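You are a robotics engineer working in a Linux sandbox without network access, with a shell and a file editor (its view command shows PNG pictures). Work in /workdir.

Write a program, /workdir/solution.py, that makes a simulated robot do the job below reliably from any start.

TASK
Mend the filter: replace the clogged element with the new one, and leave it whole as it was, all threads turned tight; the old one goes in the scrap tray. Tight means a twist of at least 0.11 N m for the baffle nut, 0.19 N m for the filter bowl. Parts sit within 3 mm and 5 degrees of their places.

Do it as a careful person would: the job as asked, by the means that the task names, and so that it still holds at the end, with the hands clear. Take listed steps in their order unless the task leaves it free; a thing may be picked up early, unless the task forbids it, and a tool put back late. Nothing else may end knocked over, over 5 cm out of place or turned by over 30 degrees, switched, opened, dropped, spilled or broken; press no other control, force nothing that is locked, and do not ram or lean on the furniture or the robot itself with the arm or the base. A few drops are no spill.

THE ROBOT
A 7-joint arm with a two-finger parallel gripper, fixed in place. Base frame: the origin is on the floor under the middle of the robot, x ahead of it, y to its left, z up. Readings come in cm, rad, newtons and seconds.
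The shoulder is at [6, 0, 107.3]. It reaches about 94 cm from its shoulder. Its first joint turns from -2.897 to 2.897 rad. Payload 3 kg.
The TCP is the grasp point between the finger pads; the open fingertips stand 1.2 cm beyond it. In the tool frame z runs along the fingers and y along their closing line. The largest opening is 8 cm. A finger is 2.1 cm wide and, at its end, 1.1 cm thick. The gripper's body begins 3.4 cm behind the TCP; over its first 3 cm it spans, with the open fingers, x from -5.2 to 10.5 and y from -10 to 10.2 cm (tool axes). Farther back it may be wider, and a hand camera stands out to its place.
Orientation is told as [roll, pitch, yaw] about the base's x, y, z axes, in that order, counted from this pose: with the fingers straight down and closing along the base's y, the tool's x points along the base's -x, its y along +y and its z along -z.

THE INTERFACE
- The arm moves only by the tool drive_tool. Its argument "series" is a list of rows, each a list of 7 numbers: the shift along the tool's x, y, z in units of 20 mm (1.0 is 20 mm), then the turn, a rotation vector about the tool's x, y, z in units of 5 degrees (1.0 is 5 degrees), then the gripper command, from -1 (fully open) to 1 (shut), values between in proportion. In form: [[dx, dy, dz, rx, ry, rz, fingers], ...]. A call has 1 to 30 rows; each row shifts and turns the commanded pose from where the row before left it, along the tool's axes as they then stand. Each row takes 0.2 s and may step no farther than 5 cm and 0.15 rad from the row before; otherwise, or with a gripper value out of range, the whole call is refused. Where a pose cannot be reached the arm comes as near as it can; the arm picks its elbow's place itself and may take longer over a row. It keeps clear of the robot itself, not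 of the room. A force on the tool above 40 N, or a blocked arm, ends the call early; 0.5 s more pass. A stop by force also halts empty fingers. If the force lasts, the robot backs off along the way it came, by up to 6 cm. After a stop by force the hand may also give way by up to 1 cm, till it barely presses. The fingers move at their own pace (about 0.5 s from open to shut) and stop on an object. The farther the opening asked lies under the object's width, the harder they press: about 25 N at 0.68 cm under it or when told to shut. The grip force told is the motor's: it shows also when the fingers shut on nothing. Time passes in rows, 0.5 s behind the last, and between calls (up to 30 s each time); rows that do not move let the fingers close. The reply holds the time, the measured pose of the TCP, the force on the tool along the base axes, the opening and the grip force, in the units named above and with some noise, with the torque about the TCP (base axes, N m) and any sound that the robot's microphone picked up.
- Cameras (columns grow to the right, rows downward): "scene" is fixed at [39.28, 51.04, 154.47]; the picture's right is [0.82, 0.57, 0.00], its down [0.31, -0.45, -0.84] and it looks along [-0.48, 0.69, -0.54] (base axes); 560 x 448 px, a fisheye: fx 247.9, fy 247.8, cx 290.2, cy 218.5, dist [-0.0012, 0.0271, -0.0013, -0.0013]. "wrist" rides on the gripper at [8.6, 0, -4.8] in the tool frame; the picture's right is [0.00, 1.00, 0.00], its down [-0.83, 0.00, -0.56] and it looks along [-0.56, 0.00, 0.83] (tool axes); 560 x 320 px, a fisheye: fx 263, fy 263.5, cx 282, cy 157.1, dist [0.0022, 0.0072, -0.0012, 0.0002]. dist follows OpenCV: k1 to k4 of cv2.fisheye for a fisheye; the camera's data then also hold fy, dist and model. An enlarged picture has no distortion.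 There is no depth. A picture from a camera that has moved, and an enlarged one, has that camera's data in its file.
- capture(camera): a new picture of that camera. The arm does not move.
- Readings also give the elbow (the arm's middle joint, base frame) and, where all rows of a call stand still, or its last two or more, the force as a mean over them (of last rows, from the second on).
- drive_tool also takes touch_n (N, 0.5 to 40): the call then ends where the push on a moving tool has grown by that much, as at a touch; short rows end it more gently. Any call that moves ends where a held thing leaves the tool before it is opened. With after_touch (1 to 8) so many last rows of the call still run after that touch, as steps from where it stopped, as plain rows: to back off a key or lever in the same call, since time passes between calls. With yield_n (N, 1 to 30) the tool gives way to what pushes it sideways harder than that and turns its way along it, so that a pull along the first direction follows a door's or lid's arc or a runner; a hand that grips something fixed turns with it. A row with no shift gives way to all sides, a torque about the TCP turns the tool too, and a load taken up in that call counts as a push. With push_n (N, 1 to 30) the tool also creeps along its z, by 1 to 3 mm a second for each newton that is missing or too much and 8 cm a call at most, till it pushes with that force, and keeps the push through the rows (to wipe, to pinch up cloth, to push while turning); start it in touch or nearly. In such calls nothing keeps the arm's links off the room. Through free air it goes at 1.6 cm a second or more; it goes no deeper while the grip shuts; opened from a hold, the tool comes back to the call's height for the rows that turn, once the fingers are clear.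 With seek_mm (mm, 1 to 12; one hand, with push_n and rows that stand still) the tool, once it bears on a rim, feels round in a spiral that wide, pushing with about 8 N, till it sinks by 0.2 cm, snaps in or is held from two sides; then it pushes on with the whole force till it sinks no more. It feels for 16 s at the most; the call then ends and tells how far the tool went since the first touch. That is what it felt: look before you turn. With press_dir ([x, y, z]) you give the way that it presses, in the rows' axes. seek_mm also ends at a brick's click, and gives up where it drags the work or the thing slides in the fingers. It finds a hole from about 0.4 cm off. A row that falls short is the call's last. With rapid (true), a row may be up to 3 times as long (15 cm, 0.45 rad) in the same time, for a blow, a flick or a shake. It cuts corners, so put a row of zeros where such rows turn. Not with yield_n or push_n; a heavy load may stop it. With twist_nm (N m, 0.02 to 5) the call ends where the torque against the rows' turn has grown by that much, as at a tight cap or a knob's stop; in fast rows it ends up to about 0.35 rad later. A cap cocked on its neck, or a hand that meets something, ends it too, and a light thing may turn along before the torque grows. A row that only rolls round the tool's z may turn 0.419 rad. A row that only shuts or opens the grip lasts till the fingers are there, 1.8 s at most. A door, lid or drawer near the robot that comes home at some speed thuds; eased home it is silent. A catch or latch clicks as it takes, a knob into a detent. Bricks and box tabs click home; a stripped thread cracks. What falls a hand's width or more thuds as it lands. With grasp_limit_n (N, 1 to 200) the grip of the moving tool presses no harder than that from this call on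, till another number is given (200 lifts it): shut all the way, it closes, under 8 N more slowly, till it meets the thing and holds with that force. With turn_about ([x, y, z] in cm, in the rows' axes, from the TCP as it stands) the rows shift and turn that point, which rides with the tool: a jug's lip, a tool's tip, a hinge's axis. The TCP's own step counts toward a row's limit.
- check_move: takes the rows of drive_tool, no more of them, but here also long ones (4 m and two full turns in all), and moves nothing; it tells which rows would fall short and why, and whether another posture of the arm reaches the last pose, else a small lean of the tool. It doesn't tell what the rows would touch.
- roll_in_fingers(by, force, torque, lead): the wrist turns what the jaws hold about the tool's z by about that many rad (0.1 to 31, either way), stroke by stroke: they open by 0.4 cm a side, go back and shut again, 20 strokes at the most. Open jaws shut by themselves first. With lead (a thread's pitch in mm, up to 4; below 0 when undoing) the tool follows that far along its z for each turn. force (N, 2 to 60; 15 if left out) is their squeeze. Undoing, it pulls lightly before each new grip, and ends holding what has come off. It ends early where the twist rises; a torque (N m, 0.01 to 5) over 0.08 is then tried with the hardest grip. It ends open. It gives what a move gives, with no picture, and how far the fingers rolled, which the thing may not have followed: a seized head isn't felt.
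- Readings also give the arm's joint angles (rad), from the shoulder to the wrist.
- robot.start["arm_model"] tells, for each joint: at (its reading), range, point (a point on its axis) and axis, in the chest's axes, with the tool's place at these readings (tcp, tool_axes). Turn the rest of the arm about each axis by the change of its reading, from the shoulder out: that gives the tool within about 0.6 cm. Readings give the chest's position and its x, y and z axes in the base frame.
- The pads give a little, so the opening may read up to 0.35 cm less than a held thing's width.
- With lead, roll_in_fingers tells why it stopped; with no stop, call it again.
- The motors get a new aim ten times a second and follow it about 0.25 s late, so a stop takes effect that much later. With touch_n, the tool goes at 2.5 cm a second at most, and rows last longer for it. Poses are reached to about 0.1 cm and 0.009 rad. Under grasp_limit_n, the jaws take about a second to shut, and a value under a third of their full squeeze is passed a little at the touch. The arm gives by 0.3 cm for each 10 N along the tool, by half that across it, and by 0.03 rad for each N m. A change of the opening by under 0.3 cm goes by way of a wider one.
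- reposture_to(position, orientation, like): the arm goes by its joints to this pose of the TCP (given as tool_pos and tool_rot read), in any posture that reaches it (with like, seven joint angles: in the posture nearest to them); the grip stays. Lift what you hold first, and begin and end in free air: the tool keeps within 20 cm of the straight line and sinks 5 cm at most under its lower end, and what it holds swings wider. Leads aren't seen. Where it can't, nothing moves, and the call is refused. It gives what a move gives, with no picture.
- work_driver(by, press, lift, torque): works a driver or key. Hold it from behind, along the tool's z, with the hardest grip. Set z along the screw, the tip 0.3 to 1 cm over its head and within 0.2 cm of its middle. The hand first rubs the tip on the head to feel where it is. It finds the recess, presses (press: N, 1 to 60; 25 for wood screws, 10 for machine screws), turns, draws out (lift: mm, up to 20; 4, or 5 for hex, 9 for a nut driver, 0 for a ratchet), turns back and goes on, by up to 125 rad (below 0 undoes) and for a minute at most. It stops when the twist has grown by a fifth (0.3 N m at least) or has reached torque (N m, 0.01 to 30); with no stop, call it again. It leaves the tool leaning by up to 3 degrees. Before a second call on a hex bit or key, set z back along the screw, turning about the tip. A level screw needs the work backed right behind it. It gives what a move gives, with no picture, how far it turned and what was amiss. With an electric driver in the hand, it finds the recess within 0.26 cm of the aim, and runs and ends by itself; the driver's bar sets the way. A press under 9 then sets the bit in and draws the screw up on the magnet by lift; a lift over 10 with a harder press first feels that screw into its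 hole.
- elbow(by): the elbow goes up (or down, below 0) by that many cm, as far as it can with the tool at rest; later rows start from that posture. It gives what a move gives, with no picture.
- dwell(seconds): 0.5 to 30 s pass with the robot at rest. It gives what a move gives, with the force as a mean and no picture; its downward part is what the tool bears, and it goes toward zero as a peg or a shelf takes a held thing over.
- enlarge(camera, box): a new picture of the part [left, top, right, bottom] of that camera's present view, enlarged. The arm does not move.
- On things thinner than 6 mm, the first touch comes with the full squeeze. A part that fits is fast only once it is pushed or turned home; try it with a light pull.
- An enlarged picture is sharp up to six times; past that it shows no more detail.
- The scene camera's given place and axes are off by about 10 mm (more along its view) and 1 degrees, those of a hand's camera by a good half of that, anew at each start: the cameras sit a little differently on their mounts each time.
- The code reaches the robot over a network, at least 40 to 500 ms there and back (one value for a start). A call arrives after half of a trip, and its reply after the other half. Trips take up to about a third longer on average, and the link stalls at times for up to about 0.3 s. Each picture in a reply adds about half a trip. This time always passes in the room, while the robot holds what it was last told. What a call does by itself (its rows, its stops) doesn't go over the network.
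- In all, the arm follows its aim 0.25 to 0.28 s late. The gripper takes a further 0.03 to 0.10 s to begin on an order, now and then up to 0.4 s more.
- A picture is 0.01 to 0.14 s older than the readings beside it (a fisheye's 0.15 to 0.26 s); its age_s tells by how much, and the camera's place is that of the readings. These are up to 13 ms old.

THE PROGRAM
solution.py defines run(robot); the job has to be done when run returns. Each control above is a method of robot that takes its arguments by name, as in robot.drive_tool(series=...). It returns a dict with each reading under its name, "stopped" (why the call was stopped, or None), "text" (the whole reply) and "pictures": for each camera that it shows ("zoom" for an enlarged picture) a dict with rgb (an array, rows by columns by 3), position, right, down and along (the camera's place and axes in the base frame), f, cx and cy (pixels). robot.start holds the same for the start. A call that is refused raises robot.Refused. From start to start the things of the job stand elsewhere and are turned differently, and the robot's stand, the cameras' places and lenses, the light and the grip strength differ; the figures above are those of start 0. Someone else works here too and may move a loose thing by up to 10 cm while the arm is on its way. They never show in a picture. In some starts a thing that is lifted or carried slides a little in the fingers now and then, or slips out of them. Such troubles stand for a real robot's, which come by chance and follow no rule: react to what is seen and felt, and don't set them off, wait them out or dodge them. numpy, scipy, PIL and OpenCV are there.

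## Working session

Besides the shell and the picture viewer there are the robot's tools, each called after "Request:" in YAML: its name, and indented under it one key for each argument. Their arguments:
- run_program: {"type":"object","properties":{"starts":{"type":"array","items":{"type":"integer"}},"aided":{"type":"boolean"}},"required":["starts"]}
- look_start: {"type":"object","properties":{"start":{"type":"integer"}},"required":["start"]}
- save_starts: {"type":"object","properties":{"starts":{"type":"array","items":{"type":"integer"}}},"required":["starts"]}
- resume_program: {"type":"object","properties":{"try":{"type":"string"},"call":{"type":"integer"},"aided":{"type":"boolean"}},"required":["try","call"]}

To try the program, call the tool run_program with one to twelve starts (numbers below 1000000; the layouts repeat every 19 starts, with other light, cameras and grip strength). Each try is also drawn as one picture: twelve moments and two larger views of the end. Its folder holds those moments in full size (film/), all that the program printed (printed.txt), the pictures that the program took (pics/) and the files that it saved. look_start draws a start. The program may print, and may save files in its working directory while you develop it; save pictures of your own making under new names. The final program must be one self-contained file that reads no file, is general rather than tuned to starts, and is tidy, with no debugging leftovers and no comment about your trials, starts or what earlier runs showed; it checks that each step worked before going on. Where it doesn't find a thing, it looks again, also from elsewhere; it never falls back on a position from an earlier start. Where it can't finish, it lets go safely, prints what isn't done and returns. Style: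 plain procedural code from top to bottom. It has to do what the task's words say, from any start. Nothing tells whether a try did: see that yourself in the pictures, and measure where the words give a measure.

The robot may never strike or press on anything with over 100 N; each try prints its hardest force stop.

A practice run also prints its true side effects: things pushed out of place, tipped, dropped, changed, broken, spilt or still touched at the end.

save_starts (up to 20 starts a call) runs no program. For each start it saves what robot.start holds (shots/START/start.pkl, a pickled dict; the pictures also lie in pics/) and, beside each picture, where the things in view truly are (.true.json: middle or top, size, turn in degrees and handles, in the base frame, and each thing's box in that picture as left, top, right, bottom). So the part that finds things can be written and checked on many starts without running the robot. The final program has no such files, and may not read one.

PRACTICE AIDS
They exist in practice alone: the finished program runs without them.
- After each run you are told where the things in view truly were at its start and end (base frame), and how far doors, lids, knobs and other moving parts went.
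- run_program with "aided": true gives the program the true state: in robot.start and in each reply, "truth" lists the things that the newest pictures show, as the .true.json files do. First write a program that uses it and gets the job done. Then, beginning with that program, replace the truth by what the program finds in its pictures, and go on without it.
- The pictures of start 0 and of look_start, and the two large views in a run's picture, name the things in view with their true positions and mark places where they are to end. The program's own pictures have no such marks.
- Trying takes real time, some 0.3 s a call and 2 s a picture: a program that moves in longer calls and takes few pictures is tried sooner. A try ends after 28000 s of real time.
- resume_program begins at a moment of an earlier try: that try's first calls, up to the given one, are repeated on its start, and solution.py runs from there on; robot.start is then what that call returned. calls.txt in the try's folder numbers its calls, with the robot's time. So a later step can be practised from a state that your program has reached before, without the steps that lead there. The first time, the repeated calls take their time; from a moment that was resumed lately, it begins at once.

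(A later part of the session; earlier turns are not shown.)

```bash
cd /workdir && cat dev/src/1_head.py dev/src/2_move.py
```

```text
"""Mend the air filter: bowl and baffle nut off, old element to the tray, new one in, nut and bowl tight.

Lengths are in cm, angles in rad. Everything is found with the wrist camera, whose mount is first
calibrated on the four screws of the filter's base plate.
"""
import cv2
import numpy as np
from scipy.optimize import least_squares
from scipy.spatial.transform import Rotation

UP = np.array([0.0, 0.0, 1.0])
FLAT = np.array([1.0, 1.0, 0.0])
SHOULDER = np.array([6.0, 0.0, 107.3])
YAW_LOW, YAW_HIGH = -1.4, 2.6  # the wrist's stroke, counted from the arm's bearing

# Colours, as multiples of the bench's grey.
BLACK, WHITE, BROWN = np.array([0.36, 0.36, 0.38]), np.array([1.6, 1.6, 1.55]), np.array([0.7, 0.45, 0.3])
BRASS, GLASS = np.array([1.4, 1.05, 0.5]), np.array([0.7, 0.76, 0.77])

# The loose parts are bodies of revolution. "solids" and "glass" are their outlines as (radius, height over
# the foot), "grip" is the height at which they are held and "width" their width there, "seat" is the foot's
# height over the bench when fitted, "tilts" are the leans at which they can lie, "lead" is the thread's
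# pitch and "tight" the twist to be felt at its end (N m).
BOWL, NUT, OLD, NEW = "filter bowl", "baffle nut", "clogged element", "new element"
TUBE = dict(length=4.0, radius=1.4, width=2.75, grip=2.8, seat=5.6, tilts=(0, np.pi / 2))
SLEEVE, BORE = [(0.92, 0), (1.4, 0), (1.4, 4), (0.92, 4)], [(0.92, 4), (0.92, 0)]
PARTS = {
    BOWL: dict(length=9.2, radius=2.8, width=4.9, grip=6.2, seat=5.6, tilts=(0, 1.64), lead=0.2, tight=0.33,
               solids=[(BLACK, [(2.3, 0), (2.8, 0), (2.8, 1.9), (2.3, 1.9), (2.3, 0)]),
                       (BRASS, [(0, 8.1), (0.55, 8.1), (0.55, 8.6), (0.33, 8.6), (0.33, 9.2), (0, 9.2)])],
               glass=[(2.45, 1.9), (2.45, 7.0), (2.0, 7.8), (0.6, 8.1)]),
    NUT: dict(length=1.9, radius=1.7, width=2.35, grip=1.65, seat=9.6, tilts=(0, 1.87, np.pi), lead=0.1, tight=0.18,
              solids=[(BLACK, [(0, 0), (1.7, 0), (1.7, 0.3), (1.2, 0.3), (1.2, 1.9), (0, 1.9)])]),
    OLD: dict(TUBE, solids=[(BROWN, SLEEVE), (0.35 * BROWN, BORE)]),
    NEW: dict(TUBE, solids=[(WHITE, SLEEVE), (0.35 * WHITE, BORE)]),
}
THREAD = 0.6  # length of both threads
STUD_TOP = 10.3
SCREWS, SCREW_TOP = np.array([[-3.8, -5.8], [-3.8, 5.8], [3.8, 5.8], [3.8, -5.8]]), 1.1
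PLATE, TRAY = (5.0, 7.0, 0.6), (6.0, 8.0, 3.0)  # half depth, half width, height

arm = {}   # latest readings, commanded pose, camera mount, and what the hand holds
room = {}  # what has been found on the bench


class Setback(Exception):
    """A step did not work out; it may be tried again."""


# ---------------------------------------------------------------- geometry

def unit(v):
    return v / np.linalg.norm(v, axis=-1, keepdims=True)


def wrap(angle):
    return (angle + np.pi) % (2 * np.pi) - np.pi


def apart(a, b):
    """Distance as seen from above."""
    return np.linalg.norm((a - b) * FLAT, axis=-1)


def heading(yaw):
    """The level directions along and to the left of a yaw."""
    return np.array([[np.cos(yaw), np.sin(yaw), 0], [-np.sin(yaw), np.cos(yaw), 0]])


def bearing(point):
    return np.arctan2(point[1] - SHOULDER[1], point[0] - SHOULDER[0])


def across(axis):
    """Two directions square to an axis."""
    first = unit(np.cross(axis, [0.6, 0.8, 0.05]))
    return np.array([first, np.cross(axis, first)])


def lattice(centre, axes, half_a, half_b, step):
    a, b = (np.arange(-round(half / step), round(half / step) + 1) * step for half in (half_a, half_b))
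    return centre + a[:, None, None] * axes[0] + b[None, :, None] * axes[1]


def tool_axes(yaw, pitch=0.0, roll=0.0):
    """Fingers down at pitch 0; a positive pitch lifts the camera's side of the hand."""
    return Rotation.from_euler("xyz", [roll, pitch, yaw]).as_matrix() * [-1, 1, -1]


def wrist_yaw(yaw, point):
    """The same yaw, counted so that it lies in the last joint's range at that point."""
    middle = bearing(point) + 0.75
    return middle + wrap(yaw - middle)


def angles_of(point, axes):
    _, pitch, yaw = Rotation.from_matrix(axes * [-1, 1, -1]).as_euler("xyz")
    return wrist_yaw(yaw, point), pitch


def spokes(axis):
    turn = np.linspace(0, 2 * np.pi, 25)
    return np.c_[np.cos(turn), np.sin(turn)] @ across(axis)


def skin(name, foot, axis):
    """Points on a part's surface."""
    part = PARTS[name]
    outline = [point for _, line in part["solids"] for point in line] + part.get("glass", [])
    rim = spokes(axis)[::2]
    return np.concatenate([foot + height * axis + radius * rim for radius, height in outline])


def foot_height(name, axis):
    """Height of a part's foot over the surface that it rests on."""
    return -skin(name, np.zeros(3), axis)[:, 2].min()


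def middle_of(name):
    foot, axis = room["parts"][name]
    return foot + axis * PARTS[name]["length"] / 2


# ---------------------------------------------------------------- obstacles

def block(centre, yaw, half, top, radius=0.0, lean=0.0):
    """An obstacle that stands on the bench: a rectangle, grown by a radius, that may lean back."""
    return dict(centre=centre, axes=heading(yaw), half=np.array(half), top=top, radius=radius, lean=lean)


def walls(centre, yaw, half, top, thick):
    """The four sides of a rectangle."""
    ahead, left = heading(yaw) * (np.array(half) - thick / 2)[:, None]
    return ([block(centre + side * ahead, yaw, (thick / 2, half[1]), top) for side in (-1, 1)]
            + [block(centre + side * left, yaw, (half[0], thick / 2), top) for side in (-1, 1)])


def filter_blocks():
    """The filter's head, ports, neck and stud, and the parts that are on it."""
    base, yaw = room["base"], room["yaw"]
    blocks = [block(base, yaw, (3.1, 3.1), 5.7), block(base, yaw, (1.1, 5.8), 4.2),
              block(base, yaw, (0, 0), 6.5, 2.3), block(base, yaw, (0, 0), STUD_TOP, 0.8)]
    for name in room["fitted"]:
        part = PARTS[name]
        blocks.append(block(base, yaw, (0, 0), part["seat"] + part["length"], part["radius"]))
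    return blocks


def obstacles(but=None):
    base, yaw = room["base"], room["yaw"]
    blocks = filter_blocks() + room["leaflet"] + walls(*room["tray"], np.add(TRAY[:2], 0.15), TRAY[2], 0.9)
    blocks += walls(base, yaw, PLATE[:2], PLATE[2], 0.2)
    blocks += [block(base + screw, 0, (0, 0), SCREW_TOP, 0.5) for screw in SCREWS @ heading(yaw)]
    for name, (foot, axis) in room["parts"].items():
        if name != but:
            part = PARTS[name]
            top = skin(name, foot, axis)[:, 2].max() - room["base"][2]
            if abs(axis[2]) > 0.7:
                blocks.append(block(foot, 0, (0, 0), top, part["radius"]))
            else:
                half = (part["length"] / 2 + 0.3, part["radius"])
                blocks.append(block(middle_of(name), np.arctan2(axis[1], axis[0]), half, top))
    return blocks


def distance_to(blocks, points):
    nearest = np.full(points.shape[:-1], 99.0)
    height = points[..., 2] - room["base"][2]
    for b in blocks:
        local = (points - b["centre"]) @ b["axes"].T
        local[..., 0] -= b["lean"] * height
        beside = np.linalg.norm(np.maximum(np.abs(local) - b["half"], 0), axis=-1) - b["radius"]
        nearest = np.minimum(nearest, np.hypot(np.maximum(beside, 0), np.maximum(height - b["top"], 0)))
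    return nearest


def in_tray(point, margin=0.0):
    centre, yaw = room["tray"]
    return bool(np.all(np.abs(heading(yaw) @ (point - centre)) < np.array(TRAY[:2]) - margin))


def floor_at(point):
    """Height of whatever bears a loose part there: bench, tray or base plate."""
    on_plate = np.all(np.abs(heading(room["yaw"]) @ (point - room["base"])) < PLATE[:2])
    return room["base"][2] + (0.55 if on_plate or in_tray(point) else 0.0)


def inside_bench(point):
    """Distance from the bench's edge, below zero beyond it."""
    return cv2.pointPolygonTest(room["bench"], (float(point[0]), float(point[1])), True)


def finger_points(opening, side):
    """One finger, in the tool's axes."""
    return np.array([[x, side * (opening / 2 + y), z] for z, thick in ((1.2, 1.1), (0, 1.4), (-1.2, 1.8), (-3.4, 2.9))
                     for x in (-1.05, 0, 1.05) for y in (0, thick)])


def body_points():
    """The gripper's body and its camera, in the tool's axes."""
    points = []
    for back, front, half in ((-5.2, 3.2, 10.2), (3.2, 10.5, 3.0)):
        xs, ys = np.linspace(back, front, 7), np.linspace(-half, half, int(1.5 * half) + 1)
        points += [[x, y, z] for x in xs for y in ys for z in (-3.4, -6.5, -9.5)
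                   if z == -3.4 or x in (back, front) or abs(y) == half]
    return np.array(points)


BODY = body_points()


def clearance(blocks, point, axes, opening):
    """Room that the hand has to spare at a pose: from the obstacles, and from the bench."""
    fingers = np.r_[finger_points(opening, 1), finger_points(opening, -1)]
    inward = SHOULDER + 30 * UP - point
    inward = unit(inward - axes[:, 2] * (inward @ axes[:, 2]))
    wrist = point - np.outer([12, 17, 21, 21], axes[:, 2]) + np.outer([0, 0, 0, 8.8], inward)
    points = np.r_[point + fingers @ axes.T, point + BODY @ axes.T, wrist]
    margin = np.r_[np.full(len(fingers), 0.2), np.full(len(BODY), 0.5), 6, 6.5, 6.5, 8]
    return (distance_to(blocks, points) - margin).min(), (points[:, 2] - floor_at(point) - margin).min()


# ---------------------------------------------------------------- moving

def note(reply):
    roll, pitch, yaw = reply["tool_rot"]
    arm.update(point=np.array(reply["tool_pos"], float), axes=tool_axes(yaw, pitch, roll), gap=reply["finger_gap"],
               force=reply["wrist_force"])
    return reply


def rows_for(poses, opening):
    """The rows that take the commanded pose through the given poses."""
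    rows, (point, axes) = [], arm["aim"]
    for new_point, new_axes in poses:
        turn = np.degrees(Rotation.from_matrix(axes.T @ new_axes).as_rotvec())
        rows.append([*((new_point - point) @ axes / 2).tolist(), *(turn / 5).tolist(), float(1 - opening / 4)])
        point, axes = new_point, new_axes
    return rows


def drive(robot, poses, **options):
    """One call of drive_tool. Keeps track of the commanded pose, and notices when a held part is lost."""
    reply = note(robot.drive_tool(series=rows_for(poses, arm["opening"]), **options))
    (start, _), (point, axes) = arm["aim"], poses[-1]
    stopped = reply["stopped"] or ""
    if "row's line" in stopped and np.linalg.norm(point - start) > 0.01:
        way = unit(point - start)
        point = start + way * (way @ (arm["point"] - start))
    elif stopped or np.linalg.norm(point - arm["point"]) > 0.7:
        point, axes = arm["point"], arm["axes"]
    elif "push_n" in options:
        point = point * FLAT + arm["point"] * UP
    elif np.linalg.norm(reply["wrist_force"]) < 2:
        point = point + 0.4 * (arm["point"] - point)
        axes = axes @ Rotation.from_rotvec(0.4 * Rotation.from_matrix(axes.T @ arm["axes"]).as_rotvec()).as_matrix()
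    arm["aim"] = point, axes
    if arm["held"] and (arm["gap"] < 1.2 or "left the tool" in stopped):
        name, arm["held"] = arm["held"]["name"], None
        room["parts"][name] = arm["point"] * FLAT + room["base"] * UP, UP
        raise Setback(f"the {name} slipped out of the fingers")
    return reply


def line(begin, end, step, turn):
    """Poses along a straight line between two (point, yaw, pitch)."""
    count = int(max(1, np.ceil(np.linalg.norm(end[0] - begin[0]) / step),
                    np.ceil(np.hypot(end[1] - begin[1], end[2] - begin[2]) / turn)))
    poses = []
    for share in np.arange(1, count + 1) / count:
        point, yaw, pitch = (a + share * (b - a) for a, b in zip(begin, end))
        poses.append((point, tool_axes(yaw, pitch)))
    return poses


def aim_now():
    return (arm["aim"][0], *angles_of(*arm["aim"]))


def move(robot, point, yaw=None, pitch=None, touch=None):
    """Move in a straight line. With touch (N), go gently and tell whether something was met."""
    begin = aim_now()
    end = (point, begin[1] if yaw is None else yaw, begin[2] if pitch is None else pitch)
    poses = line(begin, end, 0.3 if touch else 2.5 if arm["held"] else 4.0, 0.11)
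    for first in range(0, len(poses), 30):
        stopped = drive(robot, poses[first:first + 30], **({"touch_n": touch} if touch else {}))["stopped"]
        if stopped and touch and "out of reach" not in stopped:
            return True
        if stopped:
            raise Setback(f"a move was stopped ({stopped})")
    return False


def settle(robot, point, yaw, pitch=0.0):
    """Bring the tool to a nearby pose as exactly as the arm can."""
    for _ in range(5):
        move(robot, point, yaw, pitch)
        if apart(arm["point"], point) < 0.08:
            return


def set_fingers(robot, opening):
    if opening > 0:
        arm["held"] = None
    arm["opening"] = min(opening, 8.0)
    drive(robot, [arm["aim"]] * 3)


def spin(robot, angle, rise=0.0, rate=0.4, **options):
    """Turn the tool about its own axis, anticlockwise from above, while it rises."""
    point, axes = arm["aim"]
    count = int(max(1, np.ceil(abs(angle) / rate)))
    poses = [(point - axes[:, 2] * rise * share, axes @ Rotation.from_euler("z", -angle * share).as_matrix())
             for share in np.arange(1, count + 1) / count]
    return drive(robot, poses, **options)


def in_reach(robot, point, yaw, pitch):
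    """Whether the arm gets to that pose, coming from above, with a little to spare."""
    if not -1.9 < yaw - bearing(point) < 3.5:
        return False
    above = (point + 6 * UP + heading(bearing(point))[0], yaw, pitch)
    poses = line(aim_now(), above, 15, 0.5) + [(above[0] - 6 * UP, tool_axes(yaw, pitch))]
    return "would fall short" not in robot.check_move(series=rows_for(poses, arm["opening"]))


def travel(robot, point, yaw, pitch=0.0):
    """Go to a pose, over the obstacles but no higher than needed."""
    begin, blocks, held = aim_now(), obstacles(), arm["held"]
    path = [arm["aim"]] + line(begin, (point, yaw, pitch), 1.5, 0.15)
    level = room["base"][2] + 4.0
    for place, axes in path:
        while True:
            at = place * FLAT + level * UP
            spare = min(clearance(blocks, at, axes, max(arm["gap"], arm["opening"])))
            if held:
                load = skin(held["name"], at + axes @ held["foot"], axes @ held["axis"])
                spare = min(spare, distance_to(blocks, load).min() - 0.8, load[:, 2].min() - room["base"][2] - 1)
            if spare > 1.2:
                break
            level += 0.5
    if begin[0][2] < level - 0.2:
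        move(robot, begin[0] * FLAT + level * UP)
    move(robot, point * FLAT + max(level, point[2]) * UP, yaw, pitch)
    if point[2] < level:
        move(robot, point)
```

```bash
cd /workdir && cat dev/src/3_see.py
```

```text
# ---------------------------------------------------------------- pictures

def place_camera(pic, mount=None):
    """Give a picture its camera's place and axes, from the tool's pose and the camera's mount."""
    offset, axes = mount or arm["mount"]
    point, tool = pic["tool"]
    return dict(pic, eye=point + tool @ offset, axes=axes @ tool.T)


def bend(pic, angle):
    return np.polyval([*pic["dist"][::-1], 1], angle ** 2)


def project(pic, points):
    local = (points - pic["eye"]) @ pic["axes"].T
    if pic.get("model") == "fisheye":
        radius = np.maximum(np.hypot(local[..., 0], local[..., 1]), 1e-9)
        angle = np.arctan2(radius, local[..., 2])
        scale = angle * bend(pic, angle) / radius
    else:
        scale = 1 / np.maximum(local[..., 2], 1e-3)
    return local[..., :2] * scale[..., None] * [pic["f"], pic.get("fy", pic["f"])] + [pic["cx"], pic["cy"]]


def at_height(eye, rays, height):
    return eye + rays * ((height - eye[2]) / np.minimum(rays[..., 2:], -0.05))


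def unproject(pic, pixels, height):
    """Where pixels of a fisheye picture lie on a level plane."""
    flat = (np.reshape(pixels, (-1, 2)) - [pic["cx"], pic["cy"]]) / [pic["f"], pic["fy"]]
    angle = radius = np.maximum(np.linalg.norm(flat, axis=1, keepdims=True), 1e-9)
    for _ in range(4):
        angle = radius / bend(pic, angle)
    return at_height(pic["eye"], np.c_[flat / radius * np.sin(angle), np.cos(angle)] @ pic["axes"], height)


def resample(pic, layer, points):
    return cv2.remap(pic[layer], project(pic, points).astype(np.float32), None, cv2.INTER_LINEAR)


def prepare(raw):
    pic = place_camera(dict(raw, tool=(arm["point"], arm["axes"])))
    pic["log"] = np.log(raw["rgb"].astype(np.float32) + 10)
    pic["valid"] = np.ones(raw["rgb"].shape[:2], np.float32)
    if pic.get("model") == "fisheye":
        rows, columns = np.indices(pic["valid"].shape)
        pic["valid"][np.hypot(columns - pic["cx"], rows - pic["cy"]) > 1.05 * pic["f"]] = 0
        for side in (-1, 1):
            finger = project(pic, arm["point"] + finger_points(arm["gap"], side) @ arm["axes"].T)
            cv2.fillConvexPoly(pic["valid"], cv2.convexHull(finger.round().astype(np.int32)), 0)
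    pic["valid"] = cv2.erode(pic["valid"], np.ones((7, 7)), borderValue=0)
    return pic


def look(robot, about=None, half=10.0):
    """A picture from the wrist at rest; with a point, an enlarged one of its surroundings."""
    drive(robot, [arm["aim"]])
    if about is None:
        return prepare(robot.capture(camera="wrist")["pictures"]["wrist"])
    lens = place_camera(dict(arm["lens"], tool=(arm["point"], arm["axes"])))
    centre, size = project(lens, about), lens["f"] * half / np.linalg.norm(about - lens["eye"])
    limits = np.array(lens["rgb"].shape[1::-1])
    box = np.r_[np.clip(centre - size, 0, limits - 40), np.clip(centre + size, 40, limits)]
    return prepare(robot.enlarge(camera="wrist", box=box.astype(int).tolist())["pictures"]["zoom"])


def viewpoint(robot, target, height, turn=0.0, slant=0.4, pitch=0.0):
    """A pose from which the camera sees the target from that height, slanting by that much if in reach."""
    yaw = bearing(target) + turn
    for back in np.arange(0, 0.8, 0.1):
        eye = target + height * (UP - np.tan(slant) * heading(yaw)[0] - back * heading(bearing(target))[0])
        lean = pitch - 0.6 * back * np.cos(turn)
        point = eye - tool_axes(yaw, lean) @ arm["mount"][0]
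        if in_reach(robot, point, yaw, lean):
            return point, yaw, lean
    raise Setback("no place to look from is in reach")


# ---------------------------------------------------------------- finding the bench and its fixed things

def blobs(pic, colour):
    """Outlines of the patches that stand out from grey in a colour, largest first."""
    red, green, blue = np.moveaxis(cv2.GaussianBlur(pic["log"], (0, 0), 1) - arm["grey"], 2, 0)
    mask = (red - blue > 0.36) & (green - blue > 0.27) if colour == "yellow" else blue - red > 0.2
    mask = cv2.morphologyEx((mask * pic["valid"]).astype(np.uint8), cv2.MORPH_CLOSE, np.ones((5, 5)))
    outlines = cv2.findContours(mask, cv2.RETR_EXTERNAL, cv2.CHAIN_APPROX_NONE)[0]
    return sorted((o for o in outlines if cv2.contourArea(o) > 25), key=cv2.contourArea, reverse=True)


def footprint(pic, outline, bench):
    """Centre, size and turn of the tray that would show this outline on a bench of that height."""
    foot, rim = (cv2.convexHull(unproject(pic, outline, bench + h)[:, :2].astype(np.float32)) for h in (0, TRAY[2]))
    area, shape = cv2.intersectConvexConvex(foot, rim)
    return cv2.minAreaRect(shape) if area > 0 else ((0, 0), (0, 0), 0)


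def tray_in(pic, bench=None):
    """The tray's centre and yaw, or None. If the bench's height isn't given, the tray's size tells it."""
    for outline in blobs(pic, "yellow")[:3]:
        heights = pic["eye"][2] - np.arange(15, 70, 0.5) if bench is None else [bench]
        height = min(heights, key=lambda h: abs(np.prod(footprint(pic, outline, h)[1]) - 4 * TRAY[0] * TRAY[1]))
        centre, size, turn = footprint(pic, outline, height)
        if np.abs(np.sort(size) / 2 - TRAY[:2]).max() < 0.9:
            return np.array([*centre, height]), np.radians(turn + 90 * (size[0] > size[1]))
    return None


def screws_in(pic, centre, yaw, span):
    """Corner numbers, pixels and places of the base plate's screws, if three or more show; else None."""
    step = 0.04
    points = lattice(centre + SCREW_TOP * UP, heading(0), 11, 11, step)
    radius = np.linalg.norm(lattice(0, np.eye(2), 0.7, 0.7, step), axis=2)
    ring = cv2.GaussianBlur(((radius > 0.25) & (radius < 0.5)).astype(np.float32), (0, 0), 1.2)
    fit = cv2.matchTemplate(np.exp(resample(pic, "log", points)).mean(2), ring, cv2.TM_CCOEFF_NORMED)
    peaks = np.argwhere((fit == cv2.dilate(fit, np.ones((25, 25)))) & (fit > 0.55))
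    if len(peaks) < 3:
        return None
    quality, places = fit[tuple(peaks.T)], points[tuple((peaks + len(ring) // 2).T)]
    seen, pattern = places[:, 0] + 1j * places[:, 1], SCREWS @ [1, 1j]
    best, result = 1.9, None
    for first, second in np.argwhere(np.abs(np.abs(seen[:, None] - seen) / 11.6 - 1) < 0.15):
        for a, b in ((0, 1), (3, 2)):
            turn = (seen[second] - seen[first]) / (pattern[b] - pattern[a])
            misses = np.abs((seen[first] + (pattern - pattern[a]) * turn)[:, None] - seen)
            corners = np.flatnonzero(misses.min(1) < 0.35)
            which = misses.argmin(1)[corners]
            if len(corners) >= 3 and abs(wrap(np.angle(turn) - yaw)) < span and quality[which].sum() > best:
                best, result = quality[which].sum(), (corners, project(pic, places[which]), places[which])
    return result


def search_filter(robot):
    """Sweep over the bench until a blue head shows that has the base plate's screws round it."""
    start, radius = arm["point"], np.clip(apart(arm["point"], SHOULDER), 40, 55)
    for swing in (None, 0, 0.5, -0.5, 1.0, -1.0, 1.6, -1.6):
        if swing is not None:
            turn = np.clip(bearing(start) + swing, -2.4, 2.4)
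            for azimuth in np.linspace(bearing(arm["point"]), turn, 4)[1:]:
                move(robot, SHOULDER * FLAT + radius * heading(azimuth)[0] + (start[2] + 3) * UP, azimuth, 0)
        tray = tray_in(look(robot))
        if tray is None:
            continue
        move(robot, *viewpoint(robot, tray[0], 45, slant=0.55))
        pic = look(robot)
        tray = tray_in(pic) or tray
        for outline in blobs(pic, "blue")[:6]:
            patch = unproject(pic, outline, tray[0][2] + 4)
            centre = (patch.min(0) + patch.max(0)) / 2 - 4 * UP
            if apart(centre, tray[0]) > 55 or not 2 < apart(patch, centre).max() < 9:
                continue
            move(robot, *viewpoint(robot, centre, 40))
            near = look(robot, centre, 12)
            screws = screws_in(near, centre, bearing(centre), np.pi / 2)
            if screws:
                room["tray"] = tray
                return near, screws
    raise Setback("the filter was not found")


def calibrate(robot, pic, screws):
    """Solve for the filter's place and the camera's mount from the screws in views from several sides."""
    corners, _, places = screws
    pattern = np.c_[SCREWS[corners] @ [1, 1j], np.ones(len(corners))]
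    turn, centre = np.linalg.lstsq(pattern, places[:, 0] + 1j * places[:, 1], rcond=None)[0]
    guess = np.r_[centre.real, centre.imag, places[0, 2] - SCREW_TOP, np.angle(turn), np.zeros(6)]
    views, (offset, axes) = [(pic, screws)], arm["mount"]

    def mount(x):
        return offset + x[4:7], Rotation.from_rotvec(x[7:]).as_matrix() @ axes

    def errors(x):
        heads = x[:3] + SCREWS @ heading(x[3]) + SCREW_TOP * UP
        misses = [(project(place_camera(view, mount(x)), heads[which]) - pixels).ravel() / view["f"] * 1000
                  for view, (which, pixels, _) in views]
        return np.concatenate(misses + [x[4:7] / 1.0, x[7:] / 0.015])

    for height, turn, slant, pitch in ((32, 0, 0.5, -0.3), (29, 1.5, 0.15, 0.3), (27, 2.9, 0.35, 0),
                                       (25, 1.5, 0.35, 0), (25, 0, 0.35, 0), (25, -1.4, 0.35, 0),
                                       (30, 0.8, 0.3, -0.1), (30, -0.8, 0.3, 0.2)):
        guess = least_squares(errors, guess, loss="soft_l1", x_scale="jac").x
        arm["mount"] = mount(guess)
        move(robot, *viewpoint(robot, guess[:3], height, turn, slant, pitch))
        pic = look(robot, guess[:3] + SCREW_TOP * UP, 9.5)
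        screws = screws_in(pic, guess[:3], guess[3], 0.3)
        if screws:
            views.append((pic, screws))
        if len(views) == 7:
            break
    guess = least_squares(errors, guess, loss="soft_l1", x_scale="jac").x
    if len(views) < 5 or np.median(np.abs(errors(guess))) > 2:
        raise Setback("the filter could not be measured")
    arm["mount"] = mount(guess)
    room.update(base=guess[:3], yaw=guess[3])


def bench_in(pic):
    """The outline of the plain surface round the filter."""
    step = 0.5
    points = lattice(room["base"], heading(0), 55, 55, step)
    shade = cv2.GaussianBlur(resample(pic, "log", points), (0, 0), 0.8)
    rough = cv2.morphologyEx(shade, cv2.MORPH_GRADIENT, np.ones((3, 3))).max(2)
    plain = ((rough < 0.1) & (resample(pic, "valid", points) > 0.9)).astype(np.uint8)
    patches = cv2.connectedComponents(cv2.erode(plain, np.ones((5, 5))), connectivity=4)[1]
    near = patches[(apart(points, room["base"]) < 18) & (patches > 0)]
    if not near.size:
        raise Setback("the bench was not made out")
    surface = cv2.dilate((patches == np.bincount(near).argmax()).astype(np.uint8), np.ones((7, 7)))
    return cv2.convexHull(points[surface > 0][:, :2].astype(np.float32))


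def leaflet_in(pic):
    """The leaflet that leans behind the filter, found by its long bright lower edge, as a list of obstacles."""
    best, found = 0.08, []
    for yaw in room["yaw"] + np.arange(-0.4, 0.41, 0.015):
        points = lattice(room["base"] + 24 * heading(yaw)[0], heading(yaw), 17, 50, 0.25)
        shade, valid = resample(pic, "log", points).mean(2), resample(pic, "valid", points) > 0.9
        rise = np.clip(shade[3:] - shade[:-3], -0.25, 0.25) * valid[3:] * valid[:-3]
        _, score, _, (column, row) = cv2.minMaxLoc(cv2.blur(rise, (168, 3), borderType=cv2.BORDER_CONSTANT))
        if score > best:
            edge = points[row + 1, column]
            best, found = score, [block(edge + 9.5 * heading(yaw)[0], yaw, (9.8, 22.5), 27, lean=0.48)]
    return found


def survey(robot):
    """Find the filter, the bench's edges, the leaflet and the tray."""
    calibrate(robot, *search_filter(robot))
    move(robot, *viewpoint(robot, room["base"], 46, slant=0.58))
    pic = look(robot)
    room.update(bench=bench_in(pic), leaflet=leaflet_in(pic), tray=tray_in(pic, room["base"][2]) or room["tray"])


def find_tray(robot):
    for height, turn in ((26, 0), (40, 0), (40, 1.2), (46, -1.2)):
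        travel(robot, *viewpoint(robot, room["tray"][0], height, turn))
        tray = tray_in(look(robot), room["base"][2])
        if tray:
            room["tray"] = tray
            return
    raise Setback("the scrap tray was not found")


# ---------------------------------------------------------------- finding the loose parts

def draw(name, foot, axis, eye, centre, half, step):
    """How a part looks from the eye, on the lattice through the centre that faces the eye."""
    ray, size, rim = unit(centre - eye), round(half / step), spokes(axis)
    frame = across(ray)[::-1].T

    def pixels(points):
        to = points - eye
        return (16 * (to @ frame * ((centre - eye) @ ray) / (to @ ray)[..., None] / step + size)).astype(np.int32)

    image, faces = np.ones((2 * size + 1, 2 * size + 1, 3), np.float32), []
    if "glass" in PARTS[name]:
        shell = np.concatenate([foot + height * axis + radius * rim for radius, height in PARTS[name]["glass"]])
        cv2.fillConvexPoly(image, cv2.convexHull(pixels(shell)), GLASS.tolist(), shift=4)
    for colour, outline in PARTS[name]["solids"]:
        for (r0, h0), (r1, h1) in zip(outline, outline[1:]):
            low, high = foot + h0 * axis + r0 * rim, foot + h1 * axis + r1 * rim
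            quads = np.stack([low[:-1], low[1:], high[1:], high[:-1]], 1)
            normals = unit((h1 - h0) * unit(rim[1:] + rim[:-1]) - (r1 - r0) * axis)
            to = quads.mean(1) - eye
            front = (to * normals).sum(1) < 0
            faces += zip(np.linalg.norm(to[front], axis=1), pixels(quads[front]),
                         colour * (0.62 + 0.38 * normals[front, 2:]))
    for _, quad, colour in sorted(faces, key=lambda face: -face[0]):
        cv2.fillConvexPoly(image, quad, colour.tolist(), shift=4)
    return image


def edges(image, blur):
    """Gradients of brightness and hue in a logarithmic image, with the strong ones levelled."""
    layers = cv2.GaussianBlur(np.dstack([image.mean(2), 0.7 * (image[..., 0] - image[..., 2])]), (0, 0), blur)
    slopes = np.dstack(np.gradient(layers, axis=(0, 1))) * 3 * blur
    return (slopes / np.sqrt((slopes ** 2).sum(2, keepdims=True) + 0.2 ** 2)).astype(np.float32)


def for_part(pic, name):
    """The picture with a layer added: the pixels whose colour could be that of a part's main body."""
    shade = cv2.GaussianBlur(pic["log"], (0, 0), 1) - arm["grey"]
    colour = np.log(PARTS[name]["solids"][0][0] + 0.08)
    light = shade.mean(2) - np.median(shade.mean(2)[pic["valid"] > 0])
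    hue = np.linalg.norm(shade - shade.mean(2, keepdims=True) - (colour - colour.mean()), axis=2)
    return dict(pic, like=np.float32((hue < 0.24) & (light > -0.9 if colour.mean() > 0 else light < -0.15)))


def without_known_things(pic, name):
    """The picture with only the open bench left to be used."""
    corners = np.c_[room["bench"][:, 0], np.full(len(room["bench"]), room["base"][2])]
    edge = np.linspace(corners, np.roll(corners, -1, 0), 20, axis=1).reshape(-1, 3)
    mask = np.zeros_like(pic["valid"])
    cv2.fillPoly(mask, [project(pic, edge - unit(edge - room["base"])).astype(np.int32)], 1)
    turn = spokes(UP)[:, :2]
    square = turn / np.abs(turn).max(1, keepdims=True)
    for b in obstacles(but=name):
        rim = b["centre"] + (square * b["half"] + turn * b["radius"]) @ b["axes"]
        for height in np.linspace(0, b["top"], int(4 * b["top"]) + 2):
            cv2.fillPoly(mask, [project(pic, rim + height * (UP + b["lean"] * b["axes"][0])).round().astype(np.int32)], 0)
    return dict(pic, valid=pic["valid"] * cv2.erode(mask, np.ones((5, 5))))


def match(pic, name, place, axes, reach, step, floor=None):
    """Of a part's given leans, the one that fits best within reach of a place: (score, foot, axis)."""
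    part, eye = PARTS[name], pic["eye"]
    floor = floor_at(place) if floor is None else floor
    half = np.hypot(part["length"] / 2, part["radius"]) * 1.15 + 0.5
    size, ray = round(half / step), unit(place - eye)
    points = lattice(place, across(ray), half + reach, half + reach, step)
    valid = cv2.erode(resample(pic, "valid", points), np.ones((3, 3)))
    seen = edges(resample(pic, "log", points), 1.3) * valid[..., None]
    unlike = (1 - resample(pic, "like", points)) * valid
    energy, best = (seen ** 2).sum(2), (0.0, place, UP)
    if ((energy > 0.2) * (1 - unlike)).sum() * step < 2.5:
        return best
    blur = np.hypot(1.3, np.linalg.norm(place - eye) / pic["f"] / step)
    for axis in axes:
        to_foot = -axis * part["length"] / 2
        level = floor + foot_height(name, axis) - to_foot[2]
        image = draw(name, at_height(eye, ray, level) + to_foot, axis, eye, place, half, step)
        model = edges(np.log(image + 0.08), blur)
        weight, outline = (model ** 2).sum(2), (image != 1).any(2)
        body = (outline & (np.abs(image - GLASS).max(2) > 0.01)).astype(np.float32)
        shown = np.maximum(cv2.matchTemplate(valid, weight, cv2.TM_CCORR), 0.7 * weight.sum())
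        found = cv2.matchTemplate(energy, cv2.dilate(outline.astype(np.float32), np.ones((7, 7))), cv2.TM_CCORR)
        scores = cv2.matchTemplate(seen, model, cv2.TM_CCORR) / np.sqrt(shown * np.clip(found, 0.6 * shown, 1.3 * shown))
        scores *= np.minimum(1, 1.25 - cv2.matchTemplate(unlike, body, cv2.TM_CCORR) / body.sum())
        _, score, _, (column, row) = cv2.minMaxLoc(scores)
        if score > best[0]:
            best = score, at_height(eye, unit(points[row + size, column + size] - eye), level) + to_foot, axis
    return best


def leans(tilt, yaws):
    if np.sin(tilt) < 0.1:
        return [np.cos(tilt) * UP]
    return [np.cos(tilt) * UP + np.sin(tilt) * heading(yaw)[0] for yaw in yaws]


def refine(pic, name, foot, axis):
    for spread, reach, step in ((0.3, 0.9, 0.08), (0.08, 0.3, 0.05)):
        yaws = np.arctan2(axis[1], axis[0]) + np.linspace(-spread, spread, 7)
        place = foot + axis * PARTS[name]["length"] / 2
        score, foot, axis = match(pic, name, place, leans(np.arccos(axis[2]), yaws), reach, step)
    return score, foot, axis


def part_in(pic, name, centre, radius):
    """The pose (foot, axis) of a loose part that a picture shows within a radius of a point, or None."""
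    part, rough, tile = PARTS[name], [], min(7.0, 2 * radius + 1)
    pic = for_part(pic, name)
    yaws = np.arange(0, np.pi if name in (OLD, NEW) else 2 * np.pi, np.pi / 9)
    centre = centre * FLAT + (room["base"][2] + part["radius"]) * UP
    for place in lattice(centre, heading(0), radius, radius, tile).reshape(-1, 3):
        in_view = np.all(np.abs(project(pic, place) - [pic["cx"], pic["cy"]]) < (pic["cx"] + 20, pic["cy"] + 20))
        if in_view and apart(place, centre) < radius + 3 and apart(place, pic["eye"]) < 50:
            rough += [match(pic, name, place, leans(tilt, yaws), 0.6 * tile + 1, 0.1 + part["radius"] / 28)
                      for tilt in part["tilts"]]
    fits = [refine(pic, name, foot, axis) for score, foot, axis in sorted(rough, key=lambda fit: -fit[0])[:6]
            if score > 0.3]
    score, foot, axis = max(fits, key=lambda fit: fit[0], default=(0, None, None))
    return (foot, axis) if score > 0.55 else None


def open_view(robot, name, target, height, turn):
    travel(robot, *viewpoint(robot, target * FLAT + room["base"] * UP, height, turn))
    pic = look(robot)
    room["tray"] = tray_in(pic, room["base"][2]) or room["tray"]
    return without_known_things(pic, name)


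def locate(robot, name):
    """Look for a loose part where it was last, then all over the bench from several sides."""
    base, (ahead, left) = room["base"], heading(room["yaw"])
    last = room["parts"].get(name, (base,))[0]
    set_fingers(robot, 8)
    for target, height, turn in ((last, 25, 0), (last, 36, 1.5), (base - 14 * ahead, 42, 0), (base, 38, -1.4),
                                 (base + 8 * ahead, 38, 2.9), (base + 28 * left - 12 * ahead, 38, 0),
                                 (base - 28 * left - 12 * ahead, 38, 0)):
        pose = part_in(open_view(robot, name, target, height, turn), name, target, 35)
        if pose and (apart(pose[0], target) > 10 or height > 30):
            pose = part_in(open_view(robot, name, pose[0], 24, turn), name, pose[0], 3)
        if pose:
            room["parts"][name] = pose
            return True
    room["parts"].pop(name, None)
    return False
```

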